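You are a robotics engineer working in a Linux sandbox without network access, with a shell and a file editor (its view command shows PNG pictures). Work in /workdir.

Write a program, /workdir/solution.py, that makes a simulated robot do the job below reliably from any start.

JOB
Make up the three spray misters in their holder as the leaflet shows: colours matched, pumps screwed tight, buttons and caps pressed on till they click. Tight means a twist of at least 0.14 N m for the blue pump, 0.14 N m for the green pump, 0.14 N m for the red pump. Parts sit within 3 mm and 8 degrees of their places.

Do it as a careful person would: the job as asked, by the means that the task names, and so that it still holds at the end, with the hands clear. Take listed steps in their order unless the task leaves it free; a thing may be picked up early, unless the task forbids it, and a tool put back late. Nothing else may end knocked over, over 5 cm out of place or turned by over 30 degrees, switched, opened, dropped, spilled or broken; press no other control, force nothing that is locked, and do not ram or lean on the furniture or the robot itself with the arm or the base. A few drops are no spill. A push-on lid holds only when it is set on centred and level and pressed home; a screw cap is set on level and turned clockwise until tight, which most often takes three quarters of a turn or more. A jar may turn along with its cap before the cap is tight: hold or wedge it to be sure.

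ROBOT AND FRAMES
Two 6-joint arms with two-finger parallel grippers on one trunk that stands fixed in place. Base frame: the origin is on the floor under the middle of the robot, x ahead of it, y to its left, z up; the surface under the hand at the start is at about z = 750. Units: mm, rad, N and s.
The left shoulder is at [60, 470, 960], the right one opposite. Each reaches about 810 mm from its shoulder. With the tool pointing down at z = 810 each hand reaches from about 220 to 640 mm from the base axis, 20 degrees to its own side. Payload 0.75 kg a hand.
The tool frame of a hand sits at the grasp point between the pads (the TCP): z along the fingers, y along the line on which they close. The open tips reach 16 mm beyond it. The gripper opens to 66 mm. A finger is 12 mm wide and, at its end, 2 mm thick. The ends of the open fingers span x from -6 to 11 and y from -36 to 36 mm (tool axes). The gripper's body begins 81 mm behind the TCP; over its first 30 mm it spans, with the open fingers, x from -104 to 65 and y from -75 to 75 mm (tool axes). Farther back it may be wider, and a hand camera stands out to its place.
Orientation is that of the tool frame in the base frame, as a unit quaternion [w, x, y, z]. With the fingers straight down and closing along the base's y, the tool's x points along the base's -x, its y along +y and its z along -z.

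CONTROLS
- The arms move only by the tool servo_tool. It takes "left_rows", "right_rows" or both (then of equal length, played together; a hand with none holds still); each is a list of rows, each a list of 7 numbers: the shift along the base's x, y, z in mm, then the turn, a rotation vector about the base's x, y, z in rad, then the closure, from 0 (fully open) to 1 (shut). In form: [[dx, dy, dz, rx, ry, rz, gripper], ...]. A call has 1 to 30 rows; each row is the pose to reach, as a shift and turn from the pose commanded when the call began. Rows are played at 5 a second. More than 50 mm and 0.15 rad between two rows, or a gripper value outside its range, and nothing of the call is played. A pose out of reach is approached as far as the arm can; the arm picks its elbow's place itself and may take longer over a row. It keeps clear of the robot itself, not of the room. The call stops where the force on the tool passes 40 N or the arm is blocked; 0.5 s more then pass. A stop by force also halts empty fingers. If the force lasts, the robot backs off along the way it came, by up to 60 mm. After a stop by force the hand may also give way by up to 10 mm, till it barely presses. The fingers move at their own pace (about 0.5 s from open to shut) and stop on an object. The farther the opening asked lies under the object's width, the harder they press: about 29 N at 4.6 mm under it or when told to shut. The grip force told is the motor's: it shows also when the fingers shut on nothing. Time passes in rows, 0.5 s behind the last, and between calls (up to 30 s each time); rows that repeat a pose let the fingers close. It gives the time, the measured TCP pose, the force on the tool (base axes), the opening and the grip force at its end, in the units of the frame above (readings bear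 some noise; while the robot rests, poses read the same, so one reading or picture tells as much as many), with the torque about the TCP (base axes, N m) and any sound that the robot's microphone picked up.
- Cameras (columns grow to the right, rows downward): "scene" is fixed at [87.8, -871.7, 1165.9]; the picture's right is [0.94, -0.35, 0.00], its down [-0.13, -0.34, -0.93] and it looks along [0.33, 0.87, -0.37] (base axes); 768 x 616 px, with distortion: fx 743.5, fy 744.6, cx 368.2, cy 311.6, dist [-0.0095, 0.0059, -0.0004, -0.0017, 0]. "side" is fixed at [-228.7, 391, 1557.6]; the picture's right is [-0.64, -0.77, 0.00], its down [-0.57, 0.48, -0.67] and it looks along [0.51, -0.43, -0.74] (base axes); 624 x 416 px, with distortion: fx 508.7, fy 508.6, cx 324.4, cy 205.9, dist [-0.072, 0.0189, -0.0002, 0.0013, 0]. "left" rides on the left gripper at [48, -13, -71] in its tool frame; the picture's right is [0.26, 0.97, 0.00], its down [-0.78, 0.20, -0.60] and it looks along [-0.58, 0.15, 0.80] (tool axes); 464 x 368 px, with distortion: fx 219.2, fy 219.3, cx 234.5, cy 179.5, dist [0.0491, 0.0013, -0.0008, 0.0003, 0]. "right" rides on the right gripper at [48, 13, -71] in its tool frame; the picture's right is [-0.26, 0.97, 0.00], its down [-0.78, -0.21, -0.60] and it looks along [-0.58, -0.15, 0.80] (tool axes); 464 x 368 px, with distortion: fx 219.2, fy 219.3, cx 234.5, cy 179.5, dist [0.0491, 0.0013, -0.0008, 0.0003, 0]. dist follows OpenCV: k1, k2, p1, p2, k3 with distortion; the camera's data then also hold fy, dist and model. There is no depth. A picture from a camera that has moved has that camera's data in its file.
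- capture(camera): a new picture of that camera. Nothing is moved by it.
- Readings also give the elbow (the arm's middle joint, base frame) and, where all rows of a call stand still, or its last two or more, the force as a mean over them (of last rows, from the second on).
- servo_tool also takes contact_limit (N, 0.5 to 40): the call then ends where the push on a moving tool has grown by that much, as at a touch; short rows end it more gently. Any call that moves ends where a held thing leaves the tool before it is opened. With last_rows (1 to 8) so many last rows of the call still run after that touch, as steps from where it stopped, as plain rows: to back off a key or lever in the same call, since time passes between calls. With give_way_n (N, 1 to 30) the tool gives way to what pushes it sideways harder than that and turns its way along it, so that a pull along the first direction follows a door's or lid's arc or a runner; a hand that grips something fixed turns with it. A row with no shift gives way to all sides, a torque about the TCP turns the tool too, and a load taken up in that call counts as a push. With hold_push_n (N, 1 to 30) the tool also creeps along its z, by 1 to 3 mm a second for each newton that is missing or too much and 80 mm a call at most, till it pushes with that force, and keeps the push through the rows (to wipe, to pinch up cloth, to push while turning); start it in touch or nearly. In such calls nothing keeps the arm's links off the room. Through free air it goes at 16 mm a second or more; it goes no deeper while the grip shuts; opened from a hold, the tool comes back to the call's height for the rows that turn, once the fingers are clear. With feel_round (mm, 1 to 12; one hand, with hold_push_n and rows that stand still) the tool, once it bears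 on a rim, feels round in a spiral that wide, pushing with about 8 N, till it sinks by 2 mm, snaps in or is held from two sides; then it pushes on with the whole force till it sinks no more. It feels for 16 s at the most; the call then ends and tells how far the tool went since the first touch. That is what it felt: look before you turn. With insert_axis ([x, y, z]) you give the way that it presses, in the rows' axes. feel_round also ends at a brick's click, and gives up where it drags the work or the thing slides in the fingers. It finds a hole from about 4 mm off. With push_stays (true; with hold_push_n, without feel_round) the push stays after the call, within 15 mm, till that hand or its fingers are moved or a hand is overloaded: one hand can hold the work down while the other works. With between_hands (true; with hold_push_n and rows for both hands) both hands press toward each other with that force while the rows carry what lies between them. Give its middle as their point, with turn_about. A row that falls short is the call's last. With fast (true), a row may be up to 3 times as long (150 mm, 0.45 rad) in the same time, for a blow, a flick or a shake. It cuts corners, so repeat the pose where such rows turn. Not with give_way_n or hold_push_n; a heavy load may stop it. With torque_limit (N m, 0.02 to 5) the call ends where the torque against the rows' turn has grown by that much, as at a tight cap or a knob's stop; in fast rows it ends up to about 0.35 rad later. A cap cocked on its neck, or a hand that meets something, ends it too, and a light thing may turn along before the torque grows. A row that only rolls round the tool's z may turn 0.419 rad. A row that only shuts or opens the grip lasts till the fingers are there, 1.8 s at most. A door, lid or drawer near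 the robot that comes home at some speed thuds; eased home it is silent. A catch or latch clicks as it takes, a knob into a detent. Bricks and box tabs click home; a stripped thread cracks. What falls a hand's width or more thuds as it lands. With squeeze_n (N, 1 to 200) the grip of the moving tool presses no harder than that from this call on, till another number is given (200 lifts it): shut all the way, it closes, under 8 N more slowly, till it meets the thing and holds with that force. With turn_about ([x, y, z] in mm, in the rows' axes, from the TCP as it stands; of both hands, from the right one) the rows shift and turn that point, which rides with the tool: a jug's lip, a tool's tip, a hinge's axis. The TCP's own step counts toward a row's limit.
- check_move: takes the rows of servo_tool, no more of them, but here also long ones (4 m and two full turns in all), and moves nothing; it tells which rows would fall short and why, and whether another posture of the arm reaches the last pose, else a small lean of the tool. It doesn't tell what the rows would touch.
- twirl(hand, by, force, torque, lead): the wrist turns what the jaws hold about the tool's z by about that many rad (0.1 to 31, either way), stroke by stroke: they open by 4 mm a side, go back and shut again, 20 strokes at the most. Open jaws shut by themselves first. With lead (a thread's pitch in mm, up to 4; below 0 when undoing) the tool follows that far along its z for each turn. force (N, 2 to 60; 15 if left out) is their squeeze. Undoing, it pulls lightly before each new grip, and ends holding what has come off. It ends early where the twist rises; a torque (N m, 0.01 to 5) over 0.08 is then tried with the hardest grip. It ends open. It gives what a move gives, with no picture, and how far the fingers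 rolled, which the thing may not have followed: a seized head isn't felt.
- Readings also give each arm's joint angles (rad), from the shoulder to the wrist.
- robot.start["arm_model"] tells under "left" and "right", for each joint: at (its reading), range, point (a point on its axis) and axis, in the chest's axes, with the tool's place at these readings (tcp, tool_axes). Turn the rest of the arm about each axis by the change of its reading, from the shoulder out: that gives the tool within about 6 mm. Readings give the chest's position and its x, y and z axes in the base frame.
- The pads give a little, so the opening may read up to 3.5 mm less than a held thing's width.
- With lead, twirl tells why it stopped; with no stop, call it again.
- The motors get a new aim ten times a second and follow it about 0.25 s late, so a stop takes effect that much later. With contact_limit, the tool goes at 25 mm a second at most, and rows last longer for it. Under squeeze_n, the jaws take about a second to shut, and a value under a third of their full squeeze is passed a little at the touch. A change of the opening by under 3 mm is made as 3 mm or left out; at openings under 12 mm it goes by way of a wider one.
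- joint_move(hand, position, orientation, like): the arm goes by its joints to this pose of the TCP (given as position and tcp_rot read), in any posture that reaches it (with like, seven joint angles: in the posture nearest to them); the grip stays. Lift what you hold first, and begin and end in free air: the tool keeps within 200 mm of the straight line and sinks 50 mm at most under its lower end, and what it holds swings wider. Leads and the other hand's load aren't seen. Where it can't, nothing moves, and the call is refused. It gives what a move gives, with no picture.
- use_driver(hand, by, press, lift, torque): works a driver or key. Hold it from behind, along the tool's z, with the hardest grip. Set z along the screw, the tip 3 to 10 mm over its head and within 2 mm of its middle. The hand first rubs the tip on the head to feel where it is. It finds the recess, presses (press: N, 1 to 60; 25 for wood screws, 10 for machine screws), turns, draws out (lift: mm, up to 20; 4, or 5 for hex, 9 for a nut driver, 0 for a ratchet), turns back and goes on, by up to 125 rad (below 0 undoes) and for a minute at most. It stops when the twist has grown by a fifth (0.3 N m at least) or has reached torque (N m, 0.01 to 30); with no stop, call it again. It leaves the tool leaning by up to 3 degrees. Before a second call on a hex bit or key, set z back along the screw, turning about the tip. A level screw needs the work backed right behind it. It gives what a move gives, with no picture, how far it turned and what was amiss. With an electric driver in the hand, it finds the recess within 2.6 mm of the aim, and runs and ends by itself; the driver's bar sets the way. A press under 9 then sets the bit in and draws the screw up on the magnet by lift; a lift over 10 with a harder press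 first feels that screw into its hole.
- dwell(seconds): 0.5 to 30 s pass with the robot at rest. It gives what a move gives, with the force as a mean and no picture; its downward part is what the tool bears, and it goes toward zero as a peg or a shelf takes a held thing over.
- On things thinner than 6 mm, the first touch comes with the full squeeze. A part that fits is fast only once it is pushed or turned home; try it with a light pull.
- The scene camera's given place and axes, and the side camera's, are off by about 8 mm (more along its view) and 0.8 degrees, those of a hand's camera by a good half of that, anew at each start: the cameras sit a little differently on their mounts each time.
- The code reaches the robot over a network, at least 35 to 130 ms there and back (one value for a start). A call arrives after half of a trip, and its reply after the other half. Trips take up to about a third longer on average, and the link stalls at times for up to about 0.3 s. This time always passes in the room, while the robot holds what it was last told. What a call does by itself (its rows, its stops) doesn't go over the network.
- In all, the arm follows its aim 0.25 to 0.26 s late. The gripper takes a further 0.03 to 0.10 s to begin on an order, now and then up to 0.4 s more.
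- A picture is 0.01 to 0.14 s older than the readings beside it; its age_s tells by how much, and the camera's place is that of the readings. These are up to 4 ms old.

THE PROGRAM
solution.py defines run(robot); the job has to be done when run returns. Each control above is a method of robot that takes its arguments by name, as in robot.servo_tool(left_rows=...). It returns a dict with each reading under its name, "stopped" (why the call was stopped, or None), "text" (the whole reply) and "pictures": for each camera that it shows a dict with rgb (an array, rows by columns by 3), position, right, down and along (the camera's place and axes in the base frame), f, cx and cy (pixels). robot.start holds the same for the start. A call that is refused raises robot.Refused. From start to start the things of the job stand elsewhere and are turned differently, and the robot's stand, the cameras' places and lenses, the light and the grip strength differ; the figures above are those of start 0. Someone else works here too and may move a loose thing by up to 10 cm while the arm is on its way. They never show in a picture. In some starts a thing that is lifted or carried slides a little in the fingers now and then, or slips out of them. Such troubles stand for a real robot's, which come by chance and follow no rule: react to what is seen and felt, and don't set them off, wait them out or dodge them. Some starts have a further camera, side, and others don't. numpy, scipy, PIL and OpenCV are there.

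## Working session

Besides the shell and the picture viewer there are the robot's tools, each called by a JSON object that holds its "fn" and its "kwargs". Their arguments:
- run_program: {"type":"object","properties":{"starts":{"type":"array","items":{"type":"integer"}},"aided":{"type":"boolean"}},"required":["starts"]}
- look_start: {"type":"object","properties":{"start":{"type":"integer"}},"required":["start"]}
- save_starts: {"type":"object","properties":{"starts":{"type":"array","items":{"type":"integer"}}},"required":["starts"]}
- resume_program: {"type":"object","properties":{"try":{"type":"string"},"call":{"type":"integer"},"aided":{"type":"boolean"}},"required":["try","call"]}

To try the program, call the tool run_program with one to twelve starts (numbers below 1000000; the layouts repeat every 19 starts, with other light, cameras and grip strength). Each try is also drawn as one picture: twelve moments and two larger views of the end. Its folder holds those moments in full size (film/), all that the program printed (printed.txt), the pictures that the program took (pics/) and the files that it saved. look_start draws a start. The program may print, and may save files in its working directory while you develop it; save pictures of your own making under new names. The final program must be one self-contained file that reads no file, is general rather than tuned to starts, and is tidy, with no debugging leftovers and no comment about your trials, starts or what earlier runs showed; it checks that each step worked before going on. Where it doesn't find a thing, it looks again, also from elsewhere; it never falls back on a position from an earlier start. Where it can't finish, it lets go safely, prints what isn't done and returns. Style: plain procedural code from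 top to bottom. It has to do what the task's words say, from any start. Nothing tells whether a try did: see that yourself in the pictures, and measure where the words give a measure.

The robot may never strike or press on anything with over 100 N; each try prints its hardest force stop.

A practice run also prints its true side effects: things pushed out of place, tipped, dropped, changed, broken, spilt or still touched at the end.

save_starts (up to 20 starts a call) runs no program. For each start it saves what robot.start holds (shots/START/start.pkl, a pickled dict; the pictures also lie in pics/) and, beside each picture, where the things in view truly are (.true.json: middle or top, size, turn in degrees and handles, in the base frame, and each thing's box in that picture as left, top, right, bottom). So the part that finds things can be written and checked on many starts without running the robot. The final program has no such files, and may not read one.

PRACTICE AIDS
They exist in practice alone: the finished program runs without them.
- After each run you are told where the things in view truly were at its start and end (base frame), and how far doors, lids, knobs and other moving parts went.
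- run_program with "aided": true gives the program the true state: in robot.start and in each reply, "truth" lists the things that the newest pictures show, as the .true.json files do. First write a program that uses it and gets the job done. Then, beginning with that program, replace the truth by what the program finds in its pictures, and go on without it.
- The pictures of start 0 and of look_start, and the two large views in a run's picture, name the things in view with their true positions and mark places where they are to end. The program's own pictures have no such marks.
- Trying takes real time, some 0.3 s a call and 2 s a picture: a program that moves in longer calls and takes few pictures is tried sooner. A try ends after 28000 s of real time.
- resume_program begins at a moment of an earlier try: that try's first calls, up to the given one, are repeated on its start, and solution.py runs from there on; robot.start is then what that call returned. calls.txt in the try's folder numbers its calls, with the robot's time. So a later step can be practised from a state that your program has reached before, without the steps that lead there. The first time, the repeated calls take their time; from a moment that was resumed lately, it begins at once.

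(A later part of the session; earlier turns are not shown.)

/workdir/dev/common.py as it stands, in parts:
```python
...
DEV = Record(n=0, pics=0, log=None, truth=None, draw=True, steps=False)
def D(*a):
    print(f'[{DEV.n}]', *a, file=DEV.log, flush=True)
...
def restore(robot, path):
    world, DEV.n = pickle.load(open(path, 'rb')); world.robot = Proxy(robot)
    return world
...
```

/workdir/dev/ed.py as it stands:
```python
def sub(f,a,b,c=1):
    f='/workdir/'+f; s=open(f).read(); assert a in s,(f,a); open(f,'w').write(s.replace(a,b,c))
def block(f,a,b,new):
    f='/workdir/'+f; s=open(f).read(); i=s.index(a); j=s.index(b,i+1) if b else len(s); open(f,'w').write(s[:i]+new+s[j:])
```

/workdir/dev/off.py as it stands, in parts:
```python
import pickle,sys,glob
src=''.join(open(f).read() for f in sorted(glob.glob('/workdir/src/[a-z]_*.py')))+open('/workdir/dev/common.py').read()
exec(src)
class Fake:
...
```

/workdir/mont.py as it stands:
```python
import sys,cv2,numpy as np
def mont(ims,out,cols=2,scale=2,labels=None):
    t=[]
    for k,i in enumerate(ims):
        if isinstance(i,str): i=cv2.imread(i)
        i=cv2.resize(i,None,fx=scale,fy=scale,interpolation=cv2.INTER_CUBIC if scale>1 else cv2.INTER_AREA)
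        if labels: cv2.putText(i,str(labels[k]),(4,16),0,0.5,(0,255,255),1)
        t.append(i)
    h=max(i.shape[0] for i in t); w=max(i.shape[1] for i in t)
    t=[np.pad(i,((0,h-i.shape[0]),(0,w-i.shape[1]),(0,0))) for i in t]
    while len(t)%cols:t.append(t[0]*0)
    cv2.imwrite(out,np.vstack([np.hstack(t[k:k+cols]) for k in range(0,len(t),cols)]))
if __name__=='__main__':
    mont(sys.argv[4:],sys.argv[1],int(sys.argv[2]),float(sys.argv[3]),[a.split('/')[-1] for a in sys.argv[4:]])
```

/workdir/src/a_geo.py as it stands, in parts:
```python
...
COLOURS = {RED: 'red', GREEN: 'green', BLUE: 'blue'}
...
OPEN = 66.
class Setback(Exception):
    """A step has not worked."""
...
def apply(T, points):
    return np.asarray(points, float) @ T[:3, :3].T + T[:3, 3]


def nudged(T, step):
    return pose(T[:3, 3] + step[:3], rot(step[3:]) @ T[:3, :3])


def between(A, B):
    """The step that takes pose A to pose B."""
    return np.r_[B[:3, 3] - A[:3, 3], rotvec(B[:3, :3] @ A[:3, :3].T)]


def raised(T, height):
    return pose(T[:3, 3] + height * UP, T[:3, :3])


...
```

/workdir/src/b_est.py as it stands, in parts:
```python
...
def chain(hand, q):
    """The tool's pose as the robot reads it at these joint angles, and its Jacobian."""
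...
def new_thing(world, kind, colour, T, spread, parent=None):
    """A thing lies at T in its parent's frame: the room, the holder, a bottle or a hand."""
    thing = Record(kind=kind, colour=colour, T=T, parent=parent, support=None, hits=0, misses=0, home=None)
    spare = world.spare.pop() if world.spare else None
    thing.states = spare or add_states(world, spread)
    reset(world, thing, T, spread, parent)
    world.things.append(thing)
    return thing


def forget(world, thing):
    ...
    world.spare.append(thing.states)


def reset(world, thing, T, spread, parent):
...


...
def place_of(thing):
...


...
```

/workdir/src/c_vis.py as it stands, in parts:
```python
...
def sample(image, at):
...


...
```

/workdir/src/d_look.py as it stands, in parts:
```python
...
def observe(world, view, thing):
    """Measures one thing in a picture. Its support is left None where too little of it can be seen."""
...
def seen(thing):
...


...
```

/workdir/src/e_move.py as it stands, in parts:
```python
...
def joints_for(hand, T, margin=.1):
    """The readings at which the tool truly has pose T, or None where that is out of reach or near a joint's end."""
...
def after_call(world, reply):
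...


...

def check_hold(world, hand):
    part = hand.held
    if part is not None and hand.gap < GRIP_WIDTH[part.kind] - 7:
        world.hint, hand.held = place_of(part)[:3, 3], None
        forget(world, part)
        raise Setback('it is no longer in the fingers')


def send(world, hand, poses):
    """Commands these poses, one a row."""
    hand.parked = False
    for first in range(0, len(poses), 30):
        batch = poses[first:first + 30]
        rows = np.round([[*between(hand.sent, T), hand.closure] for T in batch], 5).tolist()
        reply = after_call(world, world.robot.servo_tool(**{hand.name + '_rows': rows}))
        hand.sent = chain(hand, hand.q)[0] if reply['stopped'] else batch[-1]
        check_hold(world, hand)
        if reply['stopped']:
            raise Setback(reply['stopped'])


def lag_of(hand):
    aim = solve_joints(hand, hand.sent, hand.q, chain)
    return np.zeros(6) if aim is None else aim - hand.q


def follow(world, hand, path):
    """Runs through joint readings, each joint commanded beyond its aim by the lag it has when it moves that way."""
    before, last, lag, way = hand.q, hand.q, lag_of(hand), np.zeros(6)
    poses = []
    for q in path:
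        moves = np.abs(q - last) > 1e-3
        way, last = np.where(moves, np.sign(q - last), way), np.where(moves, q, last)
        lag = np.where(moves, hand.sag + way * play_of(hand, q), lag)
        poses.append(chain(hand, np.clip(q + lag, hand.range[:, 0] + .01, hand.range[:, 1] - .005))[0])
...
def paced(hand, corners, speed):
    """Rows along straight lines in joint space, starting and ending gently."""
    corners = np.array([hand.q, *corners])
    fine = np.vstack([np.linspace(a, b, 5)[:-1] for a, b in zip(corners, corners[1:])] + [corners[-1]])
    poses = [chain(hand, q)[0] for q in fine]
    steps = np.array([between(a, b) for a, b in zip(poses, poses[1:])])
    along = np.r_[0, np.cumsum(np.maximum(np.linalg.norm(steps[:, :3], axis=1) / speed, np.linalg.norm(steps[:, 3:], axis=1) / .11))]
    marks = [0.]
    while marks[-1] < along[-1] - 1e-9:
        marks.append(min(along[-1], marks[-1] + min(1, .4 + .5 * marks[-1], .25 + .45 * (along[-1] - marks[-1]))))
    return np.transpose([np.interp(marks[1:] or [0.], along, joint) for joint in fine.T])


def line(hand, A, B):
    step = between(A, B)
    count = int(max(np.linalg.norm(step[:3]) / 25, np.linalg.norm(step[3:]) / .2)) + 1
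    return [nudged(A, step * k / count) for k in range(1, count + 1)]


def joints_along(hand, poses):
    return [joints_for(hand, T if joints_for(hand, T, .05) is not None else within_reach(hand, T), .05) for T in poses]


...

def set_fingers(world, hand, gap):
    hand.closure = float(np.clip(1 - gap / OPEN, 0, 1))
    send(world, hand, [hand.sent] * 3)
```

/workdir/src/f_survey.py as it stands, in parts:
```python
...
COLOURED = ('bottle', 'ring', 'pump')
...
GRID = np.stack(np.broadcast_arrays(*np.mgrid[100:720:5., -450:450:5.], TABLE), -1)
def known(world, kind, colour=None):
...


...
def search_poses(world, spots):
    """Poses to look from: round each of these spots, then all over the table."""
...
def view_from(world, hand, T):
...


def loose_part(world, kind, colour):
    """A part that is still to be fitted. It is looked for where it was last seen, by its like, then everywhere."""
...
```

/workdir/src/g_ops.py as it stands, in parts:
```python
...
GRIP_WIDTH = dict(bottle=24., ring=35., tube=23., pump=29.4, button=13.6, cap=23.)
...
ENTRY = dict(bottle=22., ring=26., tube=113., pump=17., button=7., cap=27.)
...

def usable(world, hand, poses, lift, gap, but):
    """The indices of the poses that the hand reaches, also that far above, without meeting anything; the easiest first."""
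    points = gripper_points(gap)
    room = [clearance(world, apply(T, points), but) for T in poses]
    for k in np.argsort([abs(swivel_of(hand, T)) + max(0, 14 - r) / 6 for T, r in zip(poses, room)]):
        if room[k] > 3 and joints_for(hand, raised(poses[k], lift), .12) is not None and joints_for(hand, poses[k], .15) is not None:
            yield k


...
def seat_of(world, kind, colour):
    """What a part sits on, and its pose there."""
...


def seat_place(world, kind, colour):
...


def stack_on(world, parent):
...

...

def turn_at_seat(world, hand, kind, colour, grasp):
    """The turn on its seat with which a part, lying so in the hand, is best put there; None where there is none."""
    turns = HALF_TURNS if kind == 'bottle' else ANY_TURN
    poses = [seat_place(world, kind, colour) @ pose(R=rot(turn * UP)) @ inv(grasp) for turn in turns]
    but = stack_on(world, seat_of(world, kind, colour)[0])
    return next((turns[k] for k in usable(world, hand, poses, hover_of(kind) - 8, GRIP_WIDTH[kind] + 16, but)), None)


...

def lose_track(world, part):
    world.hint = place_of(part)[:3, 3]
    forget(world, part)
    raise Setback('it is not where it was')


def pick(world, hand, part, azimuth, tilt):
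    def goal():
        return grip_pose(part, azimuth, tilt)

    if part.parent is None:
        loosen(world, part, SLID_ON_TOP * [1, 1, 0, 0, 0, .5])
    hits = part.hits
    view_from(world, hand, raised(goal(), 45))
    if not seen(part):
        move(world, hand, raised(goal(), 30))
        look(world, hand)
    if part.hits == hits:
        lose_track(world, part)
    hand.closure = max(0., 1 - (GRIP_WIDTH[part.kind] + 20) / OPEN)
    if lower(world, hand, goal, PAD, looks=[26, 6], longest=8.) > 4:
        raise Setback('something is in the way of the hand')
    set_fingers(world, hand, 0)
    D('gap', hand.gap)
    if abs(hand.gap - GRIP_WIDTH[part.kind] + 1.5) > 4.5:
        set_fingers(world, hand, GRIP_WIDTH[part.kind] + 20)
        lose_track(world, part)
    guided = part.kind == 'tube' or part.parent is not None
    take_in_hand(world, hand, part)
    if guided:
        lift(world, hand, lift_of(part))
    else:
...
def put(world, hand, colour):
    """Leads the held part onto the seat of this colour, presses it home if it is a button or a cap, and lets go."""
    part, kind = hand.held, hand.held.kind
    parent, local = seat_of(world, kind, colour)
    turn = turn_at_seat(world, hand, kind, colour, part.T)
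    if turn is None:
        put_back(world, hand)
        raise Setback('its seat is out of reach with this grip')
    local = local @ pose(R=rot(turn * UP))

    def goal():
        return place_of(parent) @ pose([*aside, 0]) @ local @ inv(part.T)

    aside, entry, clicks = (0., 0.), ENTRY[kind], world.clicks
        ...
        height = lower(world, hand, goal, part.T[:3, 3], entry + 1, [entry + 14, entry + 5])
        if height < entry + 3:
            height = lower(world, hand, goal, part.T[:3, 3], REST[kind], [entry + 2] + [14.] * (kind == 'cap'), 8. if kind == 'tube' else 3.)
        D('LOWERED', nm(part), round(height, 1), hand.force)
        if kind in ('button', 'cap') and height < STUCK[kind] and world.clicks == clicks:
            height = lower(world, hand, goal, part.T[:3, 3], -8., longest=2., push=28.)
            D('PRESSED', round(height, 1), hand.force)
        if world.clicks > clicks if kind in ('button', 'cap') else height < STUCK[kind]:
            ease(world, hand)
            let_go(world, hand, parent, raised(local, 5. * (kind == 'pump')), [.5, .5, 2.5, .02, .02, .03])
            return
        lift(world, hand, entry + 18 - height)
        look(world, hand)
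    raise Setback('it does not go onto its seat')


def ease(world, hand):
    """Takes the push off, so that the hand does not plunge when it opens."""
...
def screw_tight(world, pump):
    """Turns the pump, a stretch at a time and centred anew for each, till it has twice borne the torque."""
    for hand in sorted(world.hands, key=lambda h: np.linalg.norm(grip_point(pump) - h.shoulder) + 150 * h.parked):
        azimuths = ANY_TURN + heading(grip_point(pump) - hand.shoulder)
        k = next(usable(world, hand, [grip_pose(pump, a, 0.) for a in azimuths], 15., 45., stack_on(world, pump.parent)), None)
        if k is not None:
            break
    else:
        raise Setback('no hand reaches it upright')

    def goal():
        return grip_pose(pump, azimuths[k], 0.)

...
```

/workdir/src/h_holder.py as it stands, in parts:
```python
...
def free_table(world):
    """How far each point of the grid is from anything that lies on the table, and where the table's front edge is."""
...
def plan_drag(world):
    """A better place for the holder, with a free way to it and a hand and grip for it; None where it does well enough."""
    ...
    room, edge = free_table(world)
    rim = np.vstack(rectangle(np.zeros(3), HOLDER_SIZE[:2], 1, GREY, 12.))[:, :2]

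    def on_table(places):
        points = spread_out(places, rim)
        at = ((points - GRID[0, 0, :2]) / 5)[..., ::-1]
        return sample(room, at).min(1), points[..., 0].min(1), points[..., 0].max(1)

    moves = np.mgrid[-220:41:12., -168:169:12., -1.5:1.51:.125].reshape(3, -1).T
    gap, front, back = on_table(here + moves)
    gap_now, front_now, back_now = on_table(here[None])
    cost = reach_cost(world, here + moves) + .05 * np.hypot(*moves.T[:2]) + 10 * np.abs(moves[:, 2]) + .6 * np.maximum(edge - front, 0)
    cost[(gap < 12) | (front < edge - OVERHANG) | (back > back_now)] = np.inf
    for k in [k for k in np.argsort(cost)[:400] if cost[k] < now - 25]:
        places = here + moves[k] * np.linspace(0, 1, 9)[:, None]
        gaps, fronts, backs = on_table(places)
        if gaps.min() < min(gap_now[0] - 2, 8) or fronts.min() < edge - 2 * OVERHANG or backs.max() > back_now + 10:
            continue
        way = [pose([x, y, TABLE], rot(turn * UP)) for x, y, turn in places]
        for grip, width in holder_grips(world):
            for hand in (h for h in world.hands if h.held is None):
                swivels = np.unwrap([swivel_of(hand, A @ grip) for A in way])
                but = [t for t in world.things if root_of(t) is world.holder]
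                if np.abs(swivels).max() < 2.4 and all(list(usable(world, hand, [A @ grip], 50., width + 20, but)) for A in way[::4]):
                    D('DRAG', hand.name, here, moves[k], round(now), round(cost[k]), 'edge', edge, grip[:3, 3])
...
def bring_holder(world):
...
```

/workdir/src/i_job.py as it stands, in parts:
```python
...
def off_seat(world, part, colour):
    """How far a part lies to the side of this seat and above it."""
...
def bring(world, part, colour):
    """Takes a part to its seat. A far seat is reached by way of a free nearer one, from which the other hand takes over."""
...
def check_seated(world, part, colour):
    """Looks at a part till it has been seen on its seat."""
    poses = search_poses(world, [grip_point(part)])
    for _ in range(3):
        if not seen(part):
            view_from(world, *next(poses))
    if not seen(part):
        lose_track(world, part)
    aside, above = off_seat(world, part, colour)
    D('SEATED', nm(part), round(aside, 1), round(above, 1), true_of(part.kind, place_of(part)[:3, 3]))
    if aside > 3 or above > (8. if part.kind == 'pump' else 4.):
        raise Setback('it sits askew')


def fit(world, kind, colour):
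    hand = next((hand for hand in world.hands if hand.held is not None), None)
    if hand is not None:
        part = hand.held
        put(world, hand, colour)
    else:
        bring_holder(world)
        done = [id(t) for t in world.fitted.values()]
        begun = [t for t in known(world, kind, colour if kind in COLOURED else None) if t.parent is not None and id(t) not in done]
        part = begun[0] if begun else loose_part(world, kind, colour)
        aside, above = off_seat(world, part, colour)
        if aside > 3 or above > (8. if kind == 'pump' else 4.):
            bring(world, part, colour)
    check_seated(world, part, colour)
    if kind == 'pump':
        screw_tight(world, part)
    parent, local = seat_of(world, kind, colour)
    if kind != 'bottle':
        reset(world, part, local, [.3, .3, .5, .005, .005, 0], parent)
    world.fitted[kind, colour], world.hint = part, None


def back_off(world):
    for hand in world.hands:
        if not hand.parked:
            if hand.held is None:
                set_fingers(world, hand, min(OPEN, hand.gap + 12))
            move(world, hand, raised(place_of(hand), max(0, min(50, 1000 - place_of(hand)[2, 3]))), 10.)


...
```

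{"fn": "run_program", "kwargs": {"starts": [13,10], "aided": true}}

```text
start 13: the program ran to its end; ended at 59 s after 43 calls; force stops 0; side effects: none; picture: runs/014_start13/film.png
truly, at the start (base frame, mm): bottle holder middle [474.0, 96.0, 767.0], turned -105.0 degrees; blue bottle middle [533.0, 335.0, 814.0], turned -82.0 degrees; blue neck ring middle [434.0, 412.0, 758.0], turned -90.0 degrees; dip tube middle [525.0, -174.0, 818.0], turned -88.0 degrees; green bottle middle [534.0, 487.0, 814.0], turned -96.0 degrees; green neck ring middle [433.0, 342.0, 758.0], turned -90.0 degrees; dip tube middle [527.0, -234.0, 818.0], turned -88.0 degrees; red bottle middle [534.0, 411.0, 814.0], turned -87.0 degrees; red neck ring middle [434.0, 482.0, 758.0], turned -90.0 degrees; dip tube middle [529.0, -294.0, 818.0], turned -88.0 degrees; blue pump middle [469.0, -166.0, 772.0], turned -88.0 degrees; spray button middle [421.0, -168.0, 761.0], turned -88.0 degrees; dust cap middle [378.0, -191.0, 769.0], turned -88.0 degrees; green pump middle [474.0, -306.0, 772.0], turned -88.0 degrees; spray button middle [423.0, -228.0, 761.0], turned -88.0 degrees; dust cap middle [380.0, -251.0, 769.0], turned -88.0 degrees
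truly, at the end (base frame, mm): bottle holder middle [474.0, 96.0, 767.0], turned -105.0 degrees; blue bottle middle [533.0, 335.0, 814.0], turned -82.0 degrees; blue neck ring middle [434.0, 412.0, 758.0], turned -90.0 degrees; dip tube middle [525.0, -174.0, 818.0], turned -88.0 degrees; green bottle middle [534.0, 487.0, 814.0], turned -96.0 degrees; green neck ring middle [433.0, 342.0, 758.0], turned -90.0 degrees; dip tube middle [527.0, -234.0, 818.0], turned -88.0 degrees; red bottle middle [534.0, 411.0, 814.0], turned -87.0 degrees; red neck ring middle [434.0, 482.0, 758.0], turned -90.0 degrees; dip tube middle [529.0, -294.0, 818.0], turned -88.0 degrees; blue pump middle [469.0, -166.0, 772.0], turned -88.0 degrees; spray button middle [421.0, -168.0, 761.0], turned -88.0 degrees; dust cap middle [378.0, -191.0, 769.0], turned -88.0 degrees; green pump middle [474.0, -306.0, 772.0], turned -88.0 degrees; spray button middle [423.0, -228.0, 761.0], turned -88.0 degrees; dust cap middle [380.0, -251.0, 769.0], turned -88.0 degrees
holder: row 10 steps farther than a row can; nothing moved
holder: row 10 steps farther than a row can; nothing moved
holder: row 10 steps farther than a row can; nothing moved
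holder: row 10 steps farther than a row can; nothing moved
holder: row 10 steps farther than a row can; nothing moved
holder: row 10 steps farther than a row can; nothing moved
holder: row 10 steps farther than a row can; nothing moved
gave up at the holder
Not done: red bottle, green bottle, blue bottle, red ring, green ring, blue ring, red tube, green tube, blue tube, red pump, green pump, blue pump, red button, green button, blue button, red cap, green cap, blue cap
calls 43 real 47

start 10: the program ran to its end; ended at 1080 s after 1117 calls; force stops 0; side effects: none; picture: runs/014_start10/film.png
truly, at the start (base frame, mm): bottle holder middle [295.0, -125.0, 767.0], turned -81.0 degrees; blue bottle middle [355.0, 109.0, 814.0], turned -82.0 degrees; blue neck ring middle [255.0, 185.0, 758.0], turned -90.0 degrees; dip tube middle [397.0, -429.0, 818.0], turned -91.0 degrees; green bottle middle [355.0, 261.0, 814.0], turned -96.0 degrees; green neck ring middle [255.0, 115.0, 758.0], turned -90.0 degrees; dip tube middle [396.0, -489.0, 818.0], turned -91.0 degrees; red bottle middle [355.0, 185.0, 814.0], turned -87.0 degrees; red neck ring middle [255.0, 255.0, 758.0], turned -90.0 degrees; dip tube middle [396.0, -549.0, 818.0], turned -91.0 degrees; blue pump middle [342.0, -418.0, 772.0], turned -91.0 degrees; spray button middle [294.0, -418.0, 761.0], turned -91.0 degrees; dust cap middle [250.0, -439.0, 769.0], turned -91.0 degrees; green pump middle [341.0, -558.0, 772.0], turned -91.0 degrees; spray button middle [293.0, -478.0, 761.0], turned -91.0 degrees; dust cap middle [249.0, -499.0, 769.0], turned -91.0 degrees
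truly, at the end (base frame, mm): bottle holder middle [295.0, -125.0, 767.0], turned -81.0 degrees; blue bottle middle [284.0, -25.0, 822.0], turned -83.0 degrees; blue neck ring middle [284.0, -26.0, 860.0], turned -102.0 degrees; dip tube middle [285.0, -25.0, 827.0], turned -44.0 degrees; green bottle middle [299.0, -123.0, 822.0], turned -81.0 degrees; green neck ring middle [298.0, -124.0, 860.0], turned -103.0 degrees; dip tube middle [299.0, -123.0, 827.0], turned -1.0 degrees; red bottle middle [314.0, -222.0, 822.0], turned -80.0 degrees; red neck ring middle [315.0, -223.0, 860.0], turned -122.0 degrees; dip tube middle [219.0, -157.0, 756.0], turned -151.0 degrees; blue pump middle [342.0, -417.0, 772.0], turned -90.0 degrees; spray button middle [294.0, -417.0, 761.0], turned -90.0 degrees; dust cap middle [249.0, -439.0, 769.0], turned -90.0 degrees; green pump middle [343.0, -557.0, 772.0], turned -90.0 degrees; spray button middle [294.0, -478.0, 761.0], turned -90.0 degrees; dust cap middle [250.0, -499.0, 769.0], turned -90.0 degrees
green bottle: its seat is out of reach with this grip
green ring: row 16 steps farther than a row can; nothing moved
green ring: row 15 steps farther than a row can; nothing moved
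green ring: row 5 steps farther than a row can; nothing moved
green ring: row 4 steps farther than a row can; nothing moved
green tube: it is no longer in the fingers
green tube: it does not go onto its seat
green tube: it does not go onto its seat
green tube: it does not go onto its seat
green tube: it does not go onto its seat
green tube: row 1 steps farther than a row can; nothing moved
green tube: row 1 steps farther than a row can; nothing moved
gave up at the green tube
Not done: red tube, green tube, red pump, green pump, blue pump, red button, green button, blue button, red cap, green cap, blue cap
calls 1117 real 1296
```

```bash
cd /workdir && grep -v " look " runs/014_start13/log.txt | cut -c1-330 | head -8; grep -v -e " look " -e CHECKP -e "  step" runs/014_start10/log.txt | cut -c1-200 | head -120
```

```text
[11] FOUND hol[474,99]4/0 pumG[472,-303]8/0 pumB[468,-162]8/0 pumR[470,-233]5/0 but[423,-285]4/0 but[420,-163]2/0 but[421,-224]3/0 cap[379,-308]4/0 cap[378,-247]3/0 tub[528,-291]1/0 cap[376,-187]2/0 tub[525,-231]1/0 tub[523,-171]2/0
[22] FOUND hol[475,97]10/0 pumG[472,-306]8/0 pumB[468,-165]12/0 pumR[470,-236]7/0 but[423,-287]6/0 but[420,-166]6/0 but[422,-227]5/0 cap[379,-311]4/0 cap[378,-250]3/0 tub[529,-294]1/0 cap[376,-190]2/0 tub[525,-235]3/0 tub[523,-174]4/0 rac[526,-231]0/0 rinG[438,345]8/0 rinR[440,486]6/0 rinB[439,415]6/0 botR[539,414]3/0 botB[538,3
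[22] CHECKPOINT survey
[22] DRAG left [474.7  97.2  -1.8] [-184.   -48.     0.2] 850 268 edge 255.0 [-97.   37.5  38. ]
[23] SETBACK holder row 10 steps farther than a row can; nothing moved
[25] DRAG left [474.7  97.2  -1.8] [-184.   -48.     0.2] 850 268 edge 255.0 [-97.   37.5  38. ]
[26] SETBACK holder row 10 steps farther than a row can; nothing moved
[28] DRAG left [474.7  97.2  -1.8] [-184.   -48.     0.2] 850 268 edge 255.0 [-97.   37.5  38. ]
[11] FOUND hol[298,-124]2/0 pumR[344,-494]4/0 pumG[342,-565]4/0 pumB[346,-422]4/0 tub[449,-160]1/0 tub[402,-434]2/0 tub[400,-495]2/0 but[298,-421]1/0 but[293,-543]1/0 but[291,-485]2/0 cap[250,-502]1/0
[22] FOUND hol[295,-125]6/0 pumR[344,-493]4/0 pumG[343,-565]4/0 pumB[346,-422]4/0 tub[401,-433]2/0 tub[400,-494]2/0 but[297,-421]1/0 but[294,-543]1/0 but[291,-485]2/0 cap[250,-503]1/0 cap[251,-441]1/0
[22] plan botR 1 left [-43.7  20. ]
[38] gap 21.1
[51] LOWERED botR -0.6 [  5.1 -14.6   1. ]
[54] plan botR 0 right [55.2  0. ]
[69] gap 21.1
[98] LOWERED botR 0.6 [1.1 0.5 7.4]
[102] SEATED botR 0.7 2.5 ([314.0, -222.0, 822.0], -80.0, 0, [762.0, 882.0])
[102] plan botG 1 left [309.8  20. ]
[118] gap 21.4
[137] SETBACK green bottle its seat is out of reach with this grip
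[139] plan botG 1 left [294.9  20. ]
[154] gap 20.8
[185] LOWERED botG -0.4 [ 1.4 -6.3  3.8]
[188] SEATED botG 0.3 1.2 ([299.0, -124.0, 822.0], -83.0, 0, [762.0, 882.0])
[188] plan botB 2 left [-50.6   0. ]
[204] gap 20.8
[236] LOWERED botB -0.8 [ 0.6 -2.   3.1]
[239] SEATED botB 0.2 1.9 ([284.0, -25.0, 822.0], -82.0, 0, [762.0, 882.0])
[243] plan rinR 1 left [-47.  20.]
[258] gap 33.8
[279] LOWERED rinR 23.7 [-2.3  6.1  7.1]
[310] LOWERED rinR -0.2 [ 2.4 -6.4  5.5]
[314] plan rinR 0 right [55.  0.]
[330] gap 33.8
[359] LOWERED rinR 1.4 [-0.2  1.   2.6]
[362] SEATED rinR 0.2 0.5 ([315.0, -223.0, 860.0], -122.0, 0, [856.0, 865.0])
[362] plan rinG 1 right [71.2 10. ]
[363] SETBACK green ring row 16 steps farther than a row can; nothing moved
[365] plan rinG 1 right [71.2 10. ]
[366] SETBACK green ring row 15 steps farther than a row can; nothing moved
[368] plan rinG 1 right [71.2 10. ]
[381] gap 33.9
[385] SETBACK green ring row 5 steps farther than a row can; nothing moved
[387] SETBACK green ring row 4 steps farther than a row can; nothing moved
[405] LOWERED rinG 22.6 [ 0.8  2.1 10.3]
[434] LOWERED rinG 0.7 [-0.2  1.2  3.5]
[437] SEATED rinG 0.7 0.7 ([299.0, -123.0, 860.0], -104.0, 0, [856.0, 865.0])
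[440] plan rinB 2 left [-55.1   0. ]
[455] gap 34.4
[484] LOWERED rinB 1.6 [-1.5  1.4  2.6]
[487] SEATED rinB 0.1 1.8 ([284.0, -26.0, 860.0], -102.0, 0, [856.0, 865.0])
[487] plan tub 2 right [6.1 0. ]
[503] gap 20.2
[544] LOWERED tub 2.8 [0.4 0.8 2. ]
[547] SEATED tub 0.0 3.1 ([285.0, -26.0, 827.0], -44.0, 0, [770.0, 885.0])
[547] plan tub 1 right [-4.1  0. ]
[562] gap 19.3
[594] STOPPED servo_tool stopped in row 2 (right hand): the held thing left the tool; the commanded pose is now the measured one | t: 618.7 stopped in row 2 (right hand): the held thing left the tool;
[594] SETBACK green tube it is no longer in the fingers
[604] plan tub 1 right [-14.   0.]
[620] gap 19.2
[642] LOWERED tub 95.8 [ 2.4  3.4 10.6]
[663] LOWERED tub 94.5 [-0.2 -1.5 13. ]
[684] LOWERED tub 93.8 [ 2.3  2.6 11.9]
[703] LOWERED tub 111.1 [ 3.3  4.2 12.2]
[721] LOWERED tub 111.6 [ 2.4  1.1 10.5]
[726] SETBACK green tube it does not go onto its seat
[742] LOWERED tub 109.4 [ 1.4  1.9 15.4]
[763] LOWERED tub 109.6 [ 1.9  3.  12.1]
[782] LOWERED tub 108.8 [ 2.8  2.2 11.8]
[804] LOWERED tub 108.9 [ 1.4  3.  13.7]
[823] LOWERED tub 109.9 [-0.1  0.6  9.2]
[828] SETBACK green tube it does not go onto its seat
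[845] LOWERED tub 108.6 [ 1.5  3.3 16.6]
[865] LOWERED tub 109.9 [-2.2 -1.2  9.5]
[885] LOWERED tub 110.5 [0.9 0.2 9.3]
[905] LOWERED tub 110.1 [ 0.7 -0.4 10.3]
[925] LOWERED tub 110.7 [0.  0.8 9.7]
[930] SETBACK green tube it does not go onto its seat
[946] LOWERED tub 109.6 [-1.7 -1.6 11.8]
[968] LOWERED tub 90.6 [ 0.5  0.4 10.6]
[990] LOWERED tub 108.1 [ 0.2 -0.2 10.5]
[1012] LOWERED tub 93.7 [ 1.   0.2 10.4]
[1036] LOWERED tub 91.0 [0.2 2.2 8.9]
[1042] SETBACK green tube it does not go onto its seat
[1063] LOWERED tub 65.7 [ 0.9 -0.6  1.3]
[1095] LOWERED tub 61.5 [ 1.4 -0.4  1.7]
[1096] SETBACK green tube row 1 steps farther than a row can; nothing moved
[1111] LOWERED tub 12.5 [1.9 1.7 8.5]
[1115] SETBACK green tube row 1 steps farther than a row can; nothing moved
[1117] SOUND ['heard: thud']
```

```bash
cd /workdir && R=runs/014_start10; awk -F'[][]' '($2>=547 && $2<=665)' $R/log.txt | cut -c1-175; ls $R | grep -E '^o0(5[5-9]|6[0-6])' | tr '\n' ' '
```

```text
[547] look r [287.3 -27.3 927.6] tub:0.96 botB:0.80 rinB:0.93 hol:0.74 rinG:0.60 
[547] SEATED tub 0.0 3.1 ([285.0, -26.0, 827.0], -44.0, 0, [770.0, 885.0])
[547] CHECKPOINT tube1
[547] plan tub 1 right [-4.1  0. ]
[549] look r [ 399.8 -494.5  937.4] tub:0.99 pumR:1.00 pumG:0.79 
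[553] look r [ 399.3 -494.7  912.9] tub:0.90 pumR:1.00 pumG:0.84 
[558] look r [ 398.5 -495.2  893.4] tub:0.75 pumR:1.00 pumG:0.90 
[562] gap 19.3
[573] look r [ 398.5 -494.6  993.2] tub:0.91 pumR:1.00 pumG:0.77 gap 19.3 held p=[ 3.2  0.1 10.1] ax=[ 1.1 -0. ]
[575] look r [ 300.3 -122.1 1019.4] tub:0.88 hol:0.75 botG:0.87 rinG:0.91 botB:0.80 gap 19.3 held p=[3.3 0.2 9.9] ax=[ 1.3 -0. ]
[576] look r [ 300.1 -122.1 1019.4] tub:0.89 hol:0.75 botG:0.76 rinG:0.93 botB:0.80 gap 19.3 held p=[3.3 0.2 9.9] ax=[ 1.4 -0. ]
[580] look r [ 302.1 -122.6 1013.4] tub:0.89 hol:0.74 botG:0.76 rinG:0.91 botB:0.80 gap 19.3 held p=[3.3 0.2 9.9] ax=[ 1.5 -0. ]
[582] look r [ 301.8 -123.  1010.8] tub:0.91 hol:0.76 botG:0.76 rinG:0.93 botB:0.80 gap 19.3 held p=[3.3 0.2 9.9] ax=[ 1.6 -0. ]
[594] STOPPED servo_tool stopped in row 2 (right hand): the held thing left the tool; the commanded pose is now the measured one | t: 618.7 stopped in row 2 (right hand): the 
[594] SETBACK green tube it is no longer in the fingers
[598] look r [ 281.7 -155.2  969.3] hol:0.83 botG:0.52 rinG:0.95 botR:0.96 rinR:0.93 
[600] look r [ 311.1 -160.7  964.7] hol:0.89 botG:0.52 rinG:0.95 tub:1.00 
[602] look r [ 264.7 -127.1  967.5] hol:0.86 botG:0.40 rinG:0.98 tub:0.92 botB:0.93 rinB:0.98 
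[604] look r [ 365.4 -435.1  968.9] pumB:1.00 pumR:0.85 
[604] plan tub 1 right [-14.   0.]
[606] look r [ 396.6 -552.2  933.2] tub:0.85 pumG:0.97 
[610] look r [ 398.5 -555.6  909.9] tub:0.76 pumG:0.86 
[615] look r [ 398.1 -553.9  894.1] tub:0.71 pumG:0.86 
[620] gap 19.2
[631] look r [ 396.8 -555.   991.9] tub:0.83 pumG:1.00 gap 19.2 held p=[0.4 0.5 9.8] ax=[-0.2  0.1]
[633] look r [ 303.1 -125.2 1018.3] tub:0.88 hol:0.77 botG:0.56 rinG:0.89 tub:0.99 botB:0.83 gap 19.2 held p=[ 0.2  0.5 10. ] ax=[-0.   0.1]
[634] look r [ 303.  -125.3 1018.3] tub:0.86 hol:0.77 botG:0.57 rinG:0.91 tub:0.99 botB:0.83 gap 19.2 held p=[ 0.1  0.4 10.2] ax=[0.1 0.1]
[637] look r [ 302.4 -126.3 1011.8] tub:0.88 hol:0.77 botG:0.52 rinG:0.87 tub:0.98 botR:1.00 gap 19.2 held p=[ 0.1  0.4 10.3] ax=[0.2 0.1]
[639] look r [ 303.2 -126.8 1011.4] tub:0.87 hol:0.76 botG:0.55 rinG:0.85 tub:0.98 botR:1.00 gap 19.2 held p=[-0.   0.4 10.4] ax=[0.3 0.1]
[642] LOWERED tub 95.8 [ 2.4  3.4 10.6]
[648] look r [ 303.6 -124.7 1029.2] tub:0.90 hol:0.77 botG:0.49 rinG:0.89 tub:0.99 botB:0.80 gap 19.2 held p=[-0.1  0.3 10.6] ax=[0.2 0.2]
[652] look r [ 299.8 -126.6 1021.4] tub:0.89 hol:0.76 botG:0.56 rinG:0.85 tub:0.99 botR:1.00 gap 19.2 held p=[-0.2  0.3 10.7] ax=[0.1 0.2]
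[655] look r [ 299.8 -127.6 1015.4] tub:0.91 hol:0.77 botG:0.54 rinG:0.87 tub:0.98 botR:1.00 gap 19.2 held p=[-0.2  0.3 10.8] ax=[0.1 0.2]
[659] look r [ 301.5 -127.4 1011.9] tub:0.89 hol:0.77 botG:0.41 rinG:0.85 tub:0.98 botR:0.97 gap 19.2 held p=[-0.3  0.3 10.9] ax=[0.1 0.3]
[663] LOWERED tub 94.5 [-0.2 -1.5 13. ]
o0553.jpg o0558.jpg o0573.jpg o0575.jpg o0576.jpg o0580.jpg o0582.jpg o0598.jpg o0600.jpg o0602.jpg o0604.jpg o0606.jpg o0610.jpg o0615.jpg o0631.jpg o0633.jpg o0634.jpg o0637.jpg o0639.jpg o0648.jpg o0652.jpg o0655.jpg o0659.jpg o0669.jpg 
```

```bash
cd /workdir && R=runs/014_start10; python mont.py v/a.png 3 0.62 $R/o0573.jpg $R/o0582.jpg $R/o0598.jpg $R/o0602.jpg $R/o0639.jpg $R/o0669.jpg
```

```text
(no output)
```

View /workdir/v/a.png

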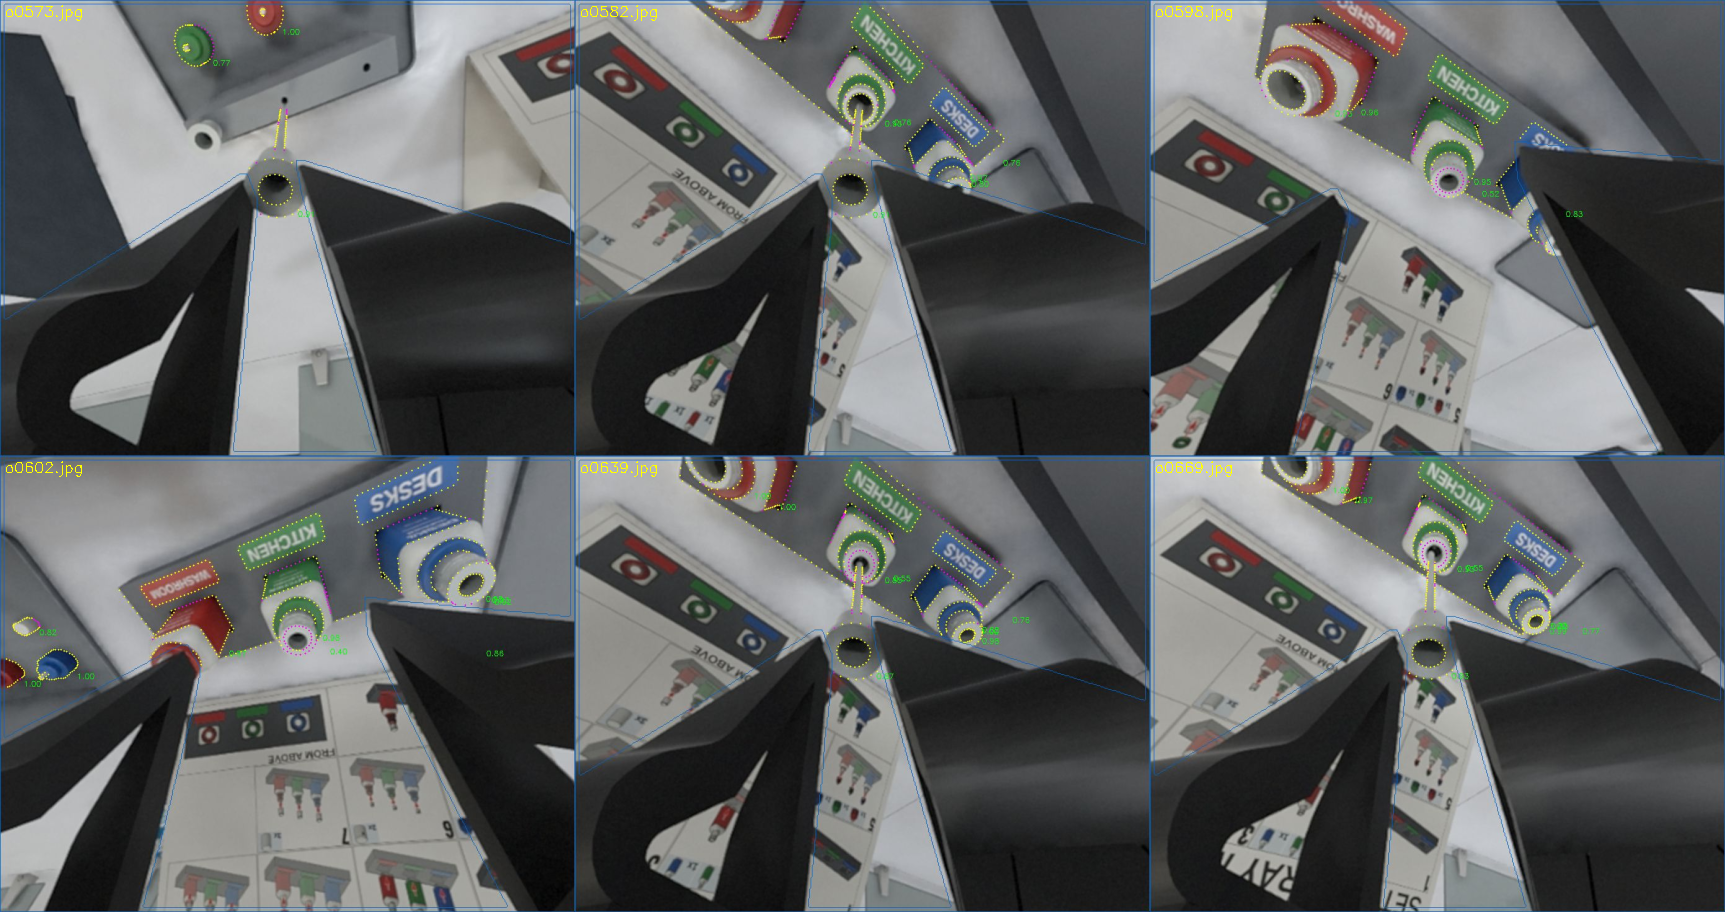

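```bash
cd /workdir && python - <<'E'
import sys; sys.path.insert(0,'/workdir/dev')
from ed import *
block('src/e_move.py',"def check_hold","def lag_of",'''def check_hold(world, hand):
    part = hand.held
    if part is not None and hand.gap < GRIP_WIDTH[part.kind] - 7:
        hand.held = None
        lose_track(world, part, 'it has left the fingers', place_of(hand) @ part.T)


def lose_track(world, part, why, last=None):
    world.hint = (place_of(part) if last is None else last)[:3, 3]
    forget(world, part)
    raise Setback(why)


def line(A, B, shift=25., turn=.2):
    step = between(A, B)
    count = int(max(np.linalg.norm(step[:3]) / shift, np.linalg.norm(step[3:]) / turn)) + 1
    return [nudged(A, step * k / count) for k in range(1, count + 1)]


def send(world, hand, poses, **options):
    """Commands these poses, one a row, with more rows where two lie far apart."""
    hand.parked = False
    poses = [T for A, B in zip([hand.sent] + poses, poses) for T in line(A, B, 48., .145)]
    for first in range(0, len(poses), 30):
        batch = poses[first:first + 30]
        rows = np.round([[*between(hand.sent, T), hand.closure] for T in batch], 5).tolist()
        reply = after_call(world, world.robot.servo_tool(**{hand.name + '_rows': rows}, **options))
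        hand.sent = chain(hand, hand.q)[0] if reply['stopped'] else batch[-1]
        check_hold(world, hand)
        if reply['stopped']:
            raise Setback(reply['stopped'])


''')
block('src/e_move.py',"def line(hand, A, B)","def joints_along","")
s=open('/workdir/src/e_move.py').read().replace('line(hand, ','line(');open('/workdir/src/e_move.py','w').write(s)
sub('src/e_move.py',"np.linspace(a, b, 5)[:-1]","np.linspace(a, b, 3 + int(np.abs(b - a).max() / .08))[:-1]")
sub('src/e_move.py',"""def set_fingers(world, hand, gap):
    hand.closure = float(np.clip(1 - gap / OPEN, 0, 1))
    send(world, hand, [hand.sent] * 3)""","""def set_fingers(world, hand, gap, squeeze=200.):
    hand.closure = float(np.clip(1 - gap / OPEN, 0, 1))
    send(world, hand, [hand.sent] * (3 if squeeze == 200 else 7), squeeze_n=squeeze)""")
block('src/g_ops.py',"def lose_track","def pick","")
s=open('/workdir/src/g_ops.py').read()
s=s.replace("    if part.hits == hits:\n        lose_track(world, part)","    if part.hits == hits:\n        lose_track(world, part, 'it is not where it was')")
s=s.replace("+ 20)\n        lose_track(world, part)","+ 20)\n        lose_track(world, part, 'the fingers have missed it')")
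s=s.replace("    set_fingers(world, hand, 0)\n    D('gap'","    set_fingers(world, hand, 0, 9. if part.kind == 'tube' else 200.)\n    D('gap'")
s=s.replace("def usable(world, hand, poses, lift, gap, but):","def usable(world, hand, poses, lift, gap, but, margin=.18):")
s=s.replace("if room[k] > 3 and joints_for(hand, raised(poses[k], lift), .12) is not None and joints_for(hand, poses[k], .15) is not None:","if room[k] > 20 * margin and all(joints_for(hand, raised(poses[k], height), margin) is not None for height in (lift, 0)):")
s=s.replace("def turn_at_seat(world, hand, kind, colour, grasp):","def turn_at_seat(world, hand, kind, colour, grasp, margin=.18):")
s=s.replace("GRIP_WIDTH[kind] + 16, but)), None)","GRIP_WIDTH[kind] + 16, but, margin)), None)")
s=s.replace("    turn = turn_at_seat(world, hand, kind, colour, part.T)\n","    turn = next((t for margin in (.15, .06) if (t := turn_at_seat(world, hand, kind, colour, part.T, margin)) is not None), None)\n")
s=s.replace("stack_on(world, pump.parent)), None)","stack_on(world, pump.parent), .12), None)")
s=s.replace("            ease(world, hand)\n","            part.clicked = world.clicks > clicks\n            ease(world, hand)\n")
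open('/workdir/src/g_ops.py','w').write(s)
sub('src/b_est.py',"home=None)","home=None, clicked=False)")
sub('src/i_job.py',"        lose_track(world, part)","        lose_track(world, part, 'it is not to be seen on its seat')")
block('src/i_job.py',"def fit(","def back_off",'''def is_seated(world, part, colour):
    aside, above = off_seat(world, part, colour)
    return aside < 3 and above < (8. if part.kind == 'pump' else 4.) and (part.clicked or part.kind not in ('button', 'cap'))


def look_on_seats(world, kind, colour):
    """A part that was lost over a free seat may have dropped onto it."""
    for other in COLOURS:
        parent, local = seat_of(world, kind, other)
        spot = seat_place(world, kind, other)[:3, 3]
        if (kind, other) not in world.fitted and np.linalg.norm((spot - world.hint)[:2]) < 30:
            view = view_from(world, *next(search_poses(world, [spot])))
            for height in 0., 5., ENTRY[kind] if kind != 'tube' else 16.:
                part = new_thing(world, kind, colour if kind in COLOURED else None, raised(local, height), [.7, .7, 2.5, .03, .03, .03], parent)
                observe(world, view, part)
                if seen(part):
                    return
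                forget(world, part)


def fit(world, kind, colour):
    hand = next((hand for hand in world.hands if hand.held is not None), None)
    if hand is not None:
        part = hand.held
        put(world, hand, colour)
    else:
        if world.hint is not None:
            look_on_seats(world, kind, colour)
        bring_holder(world)
        done = [id(t) for t in world.fitted.values()]
        begun = [t for t in known(world, kind, colour if kind in COLOURED else None) if t.parent is not None and id(t) not in done]
        part = begun[0] if begun else loose_part(world, kind, colour)
        if not is_seated(world, part, colour):
            bring(world, part, colour)
    check_seated(world, part, colour)
    if kind == 'pump':
        screw_tight(world, part)
    parent, local = seat_of(world, kind, colour)
    if kind != 'bottle':
        reset(world, part, local, [.3, .3, .5, .005, .005, 0], parent)
    world.fitted[kind, colour], world.hint = part, None


''')
sub('src/i_job.py',"""    if aside > 3 or above > (8. if part.kind == 'pump' else 4.):
        raise Setback('it sits askew')""","""    if not is_seated(world, part, colour):
        raise Setback('it sits askew')""")
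sub('src/h_holder.py',"np.mgrid[-220:41:12., -168:169:12., -1.5:1.51:.125]","np.mgrid[-222:31:6., -168:169:12., -1.5:1.51:.1]")
sub('src/h_holder.py',"""        return sample(room, at).min(1),""","""        return np.concatenate([sample(room, some).min(1) for some in np.array_split(at, len(at) // 30000 + 1)]),""")
sub('src/h_holder.py',"(gap < 12)","(gap < 9)")
sub('src/h_holder.py',"min(gap_now[0] - 2, 8)","min(gap_now[0] - 2, 6)")
E
cat > dev/t_drag.py <<'E'
exec(open('/workdir/dev/off.py').read())
DEV.log=sys.stdout
ims=[]
for d in sys.argv[1:]:
    w=restore(Fake(0),f'/workdir/runs/{d}/ck_survey.pkl'); t=time.time()
    p=plan_drag(w); room,edge=free_table(w); print(d,'plan',p is not None,round(time.time()-t,1))
    sh=np.sort(np.nan_to_num(w.shades,nan=-1.),0);c=(sh>=0).sum(0);sh=np.take_along_axis(sh,(len(sh)-1-c//3)[None],0)[0]
    im=cv2.merge([np.clip(sh,0,255).astype('uint8')]*3); im[...,2][room==0]=140
    im=cv2.resize(im,None,fx=3,fy=3,interpolation=cv2.INTER_NEAREST)
    for T,col in [(place_of(w.holder),(255,0,0))]+([(p[3][-1],(0,200,0))] if p else []):
        P=apply(T,[[-155,-50,0],[155,-50,0],[155,50,0],[-155,50,0]])
        cv2.polylines(im,[(((P[:,:2]-GRID[0,0,:2])/5+.5)*3)[:,::-1].round().astype('int32')],True,col,1)
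        pk=apply(T,[[x,5,0] for x in(-100,0,100)]); print('  ',[np.linalg.norm(pk[:,:2]-h.shoulder[:2],axis=1).round().tolist() for h in w.hands])
    ims.append(np.ascontiguousarray(im[::-1,::-1])); cv2.putText(ims[-1],d,(5,15),0,.5,(0,255,255))
while len(ims)%3: ims.append(ims[0]*0)
cv2.imwrite('/workdir/v/a.png',np.vstack([np.hstack(ims[i:i+3]) for i in range(0,len(ims),3)]))
E
OMP_NUM_THREADS=1 python dev/t_drag.py 014_start13 014_start10
```

```text
[22] DRAG left [474.7  97.2  -1.8] [-186.   -48.     0.3] 850 265 edge 255.0 [-97.   37.5  38. ]
014_start13 plan True 0.1
   [[526.0, 562.0, 612.0], [799.0, 704.0, 612.0]]
   [[396.0, 481.0, 572.0], [661.0, 569.0, 481.0]]
014_start10 plan False 0.0
   [[544.0, 641.0, 738.0], [499.0, 421.0, 355.0]]
```

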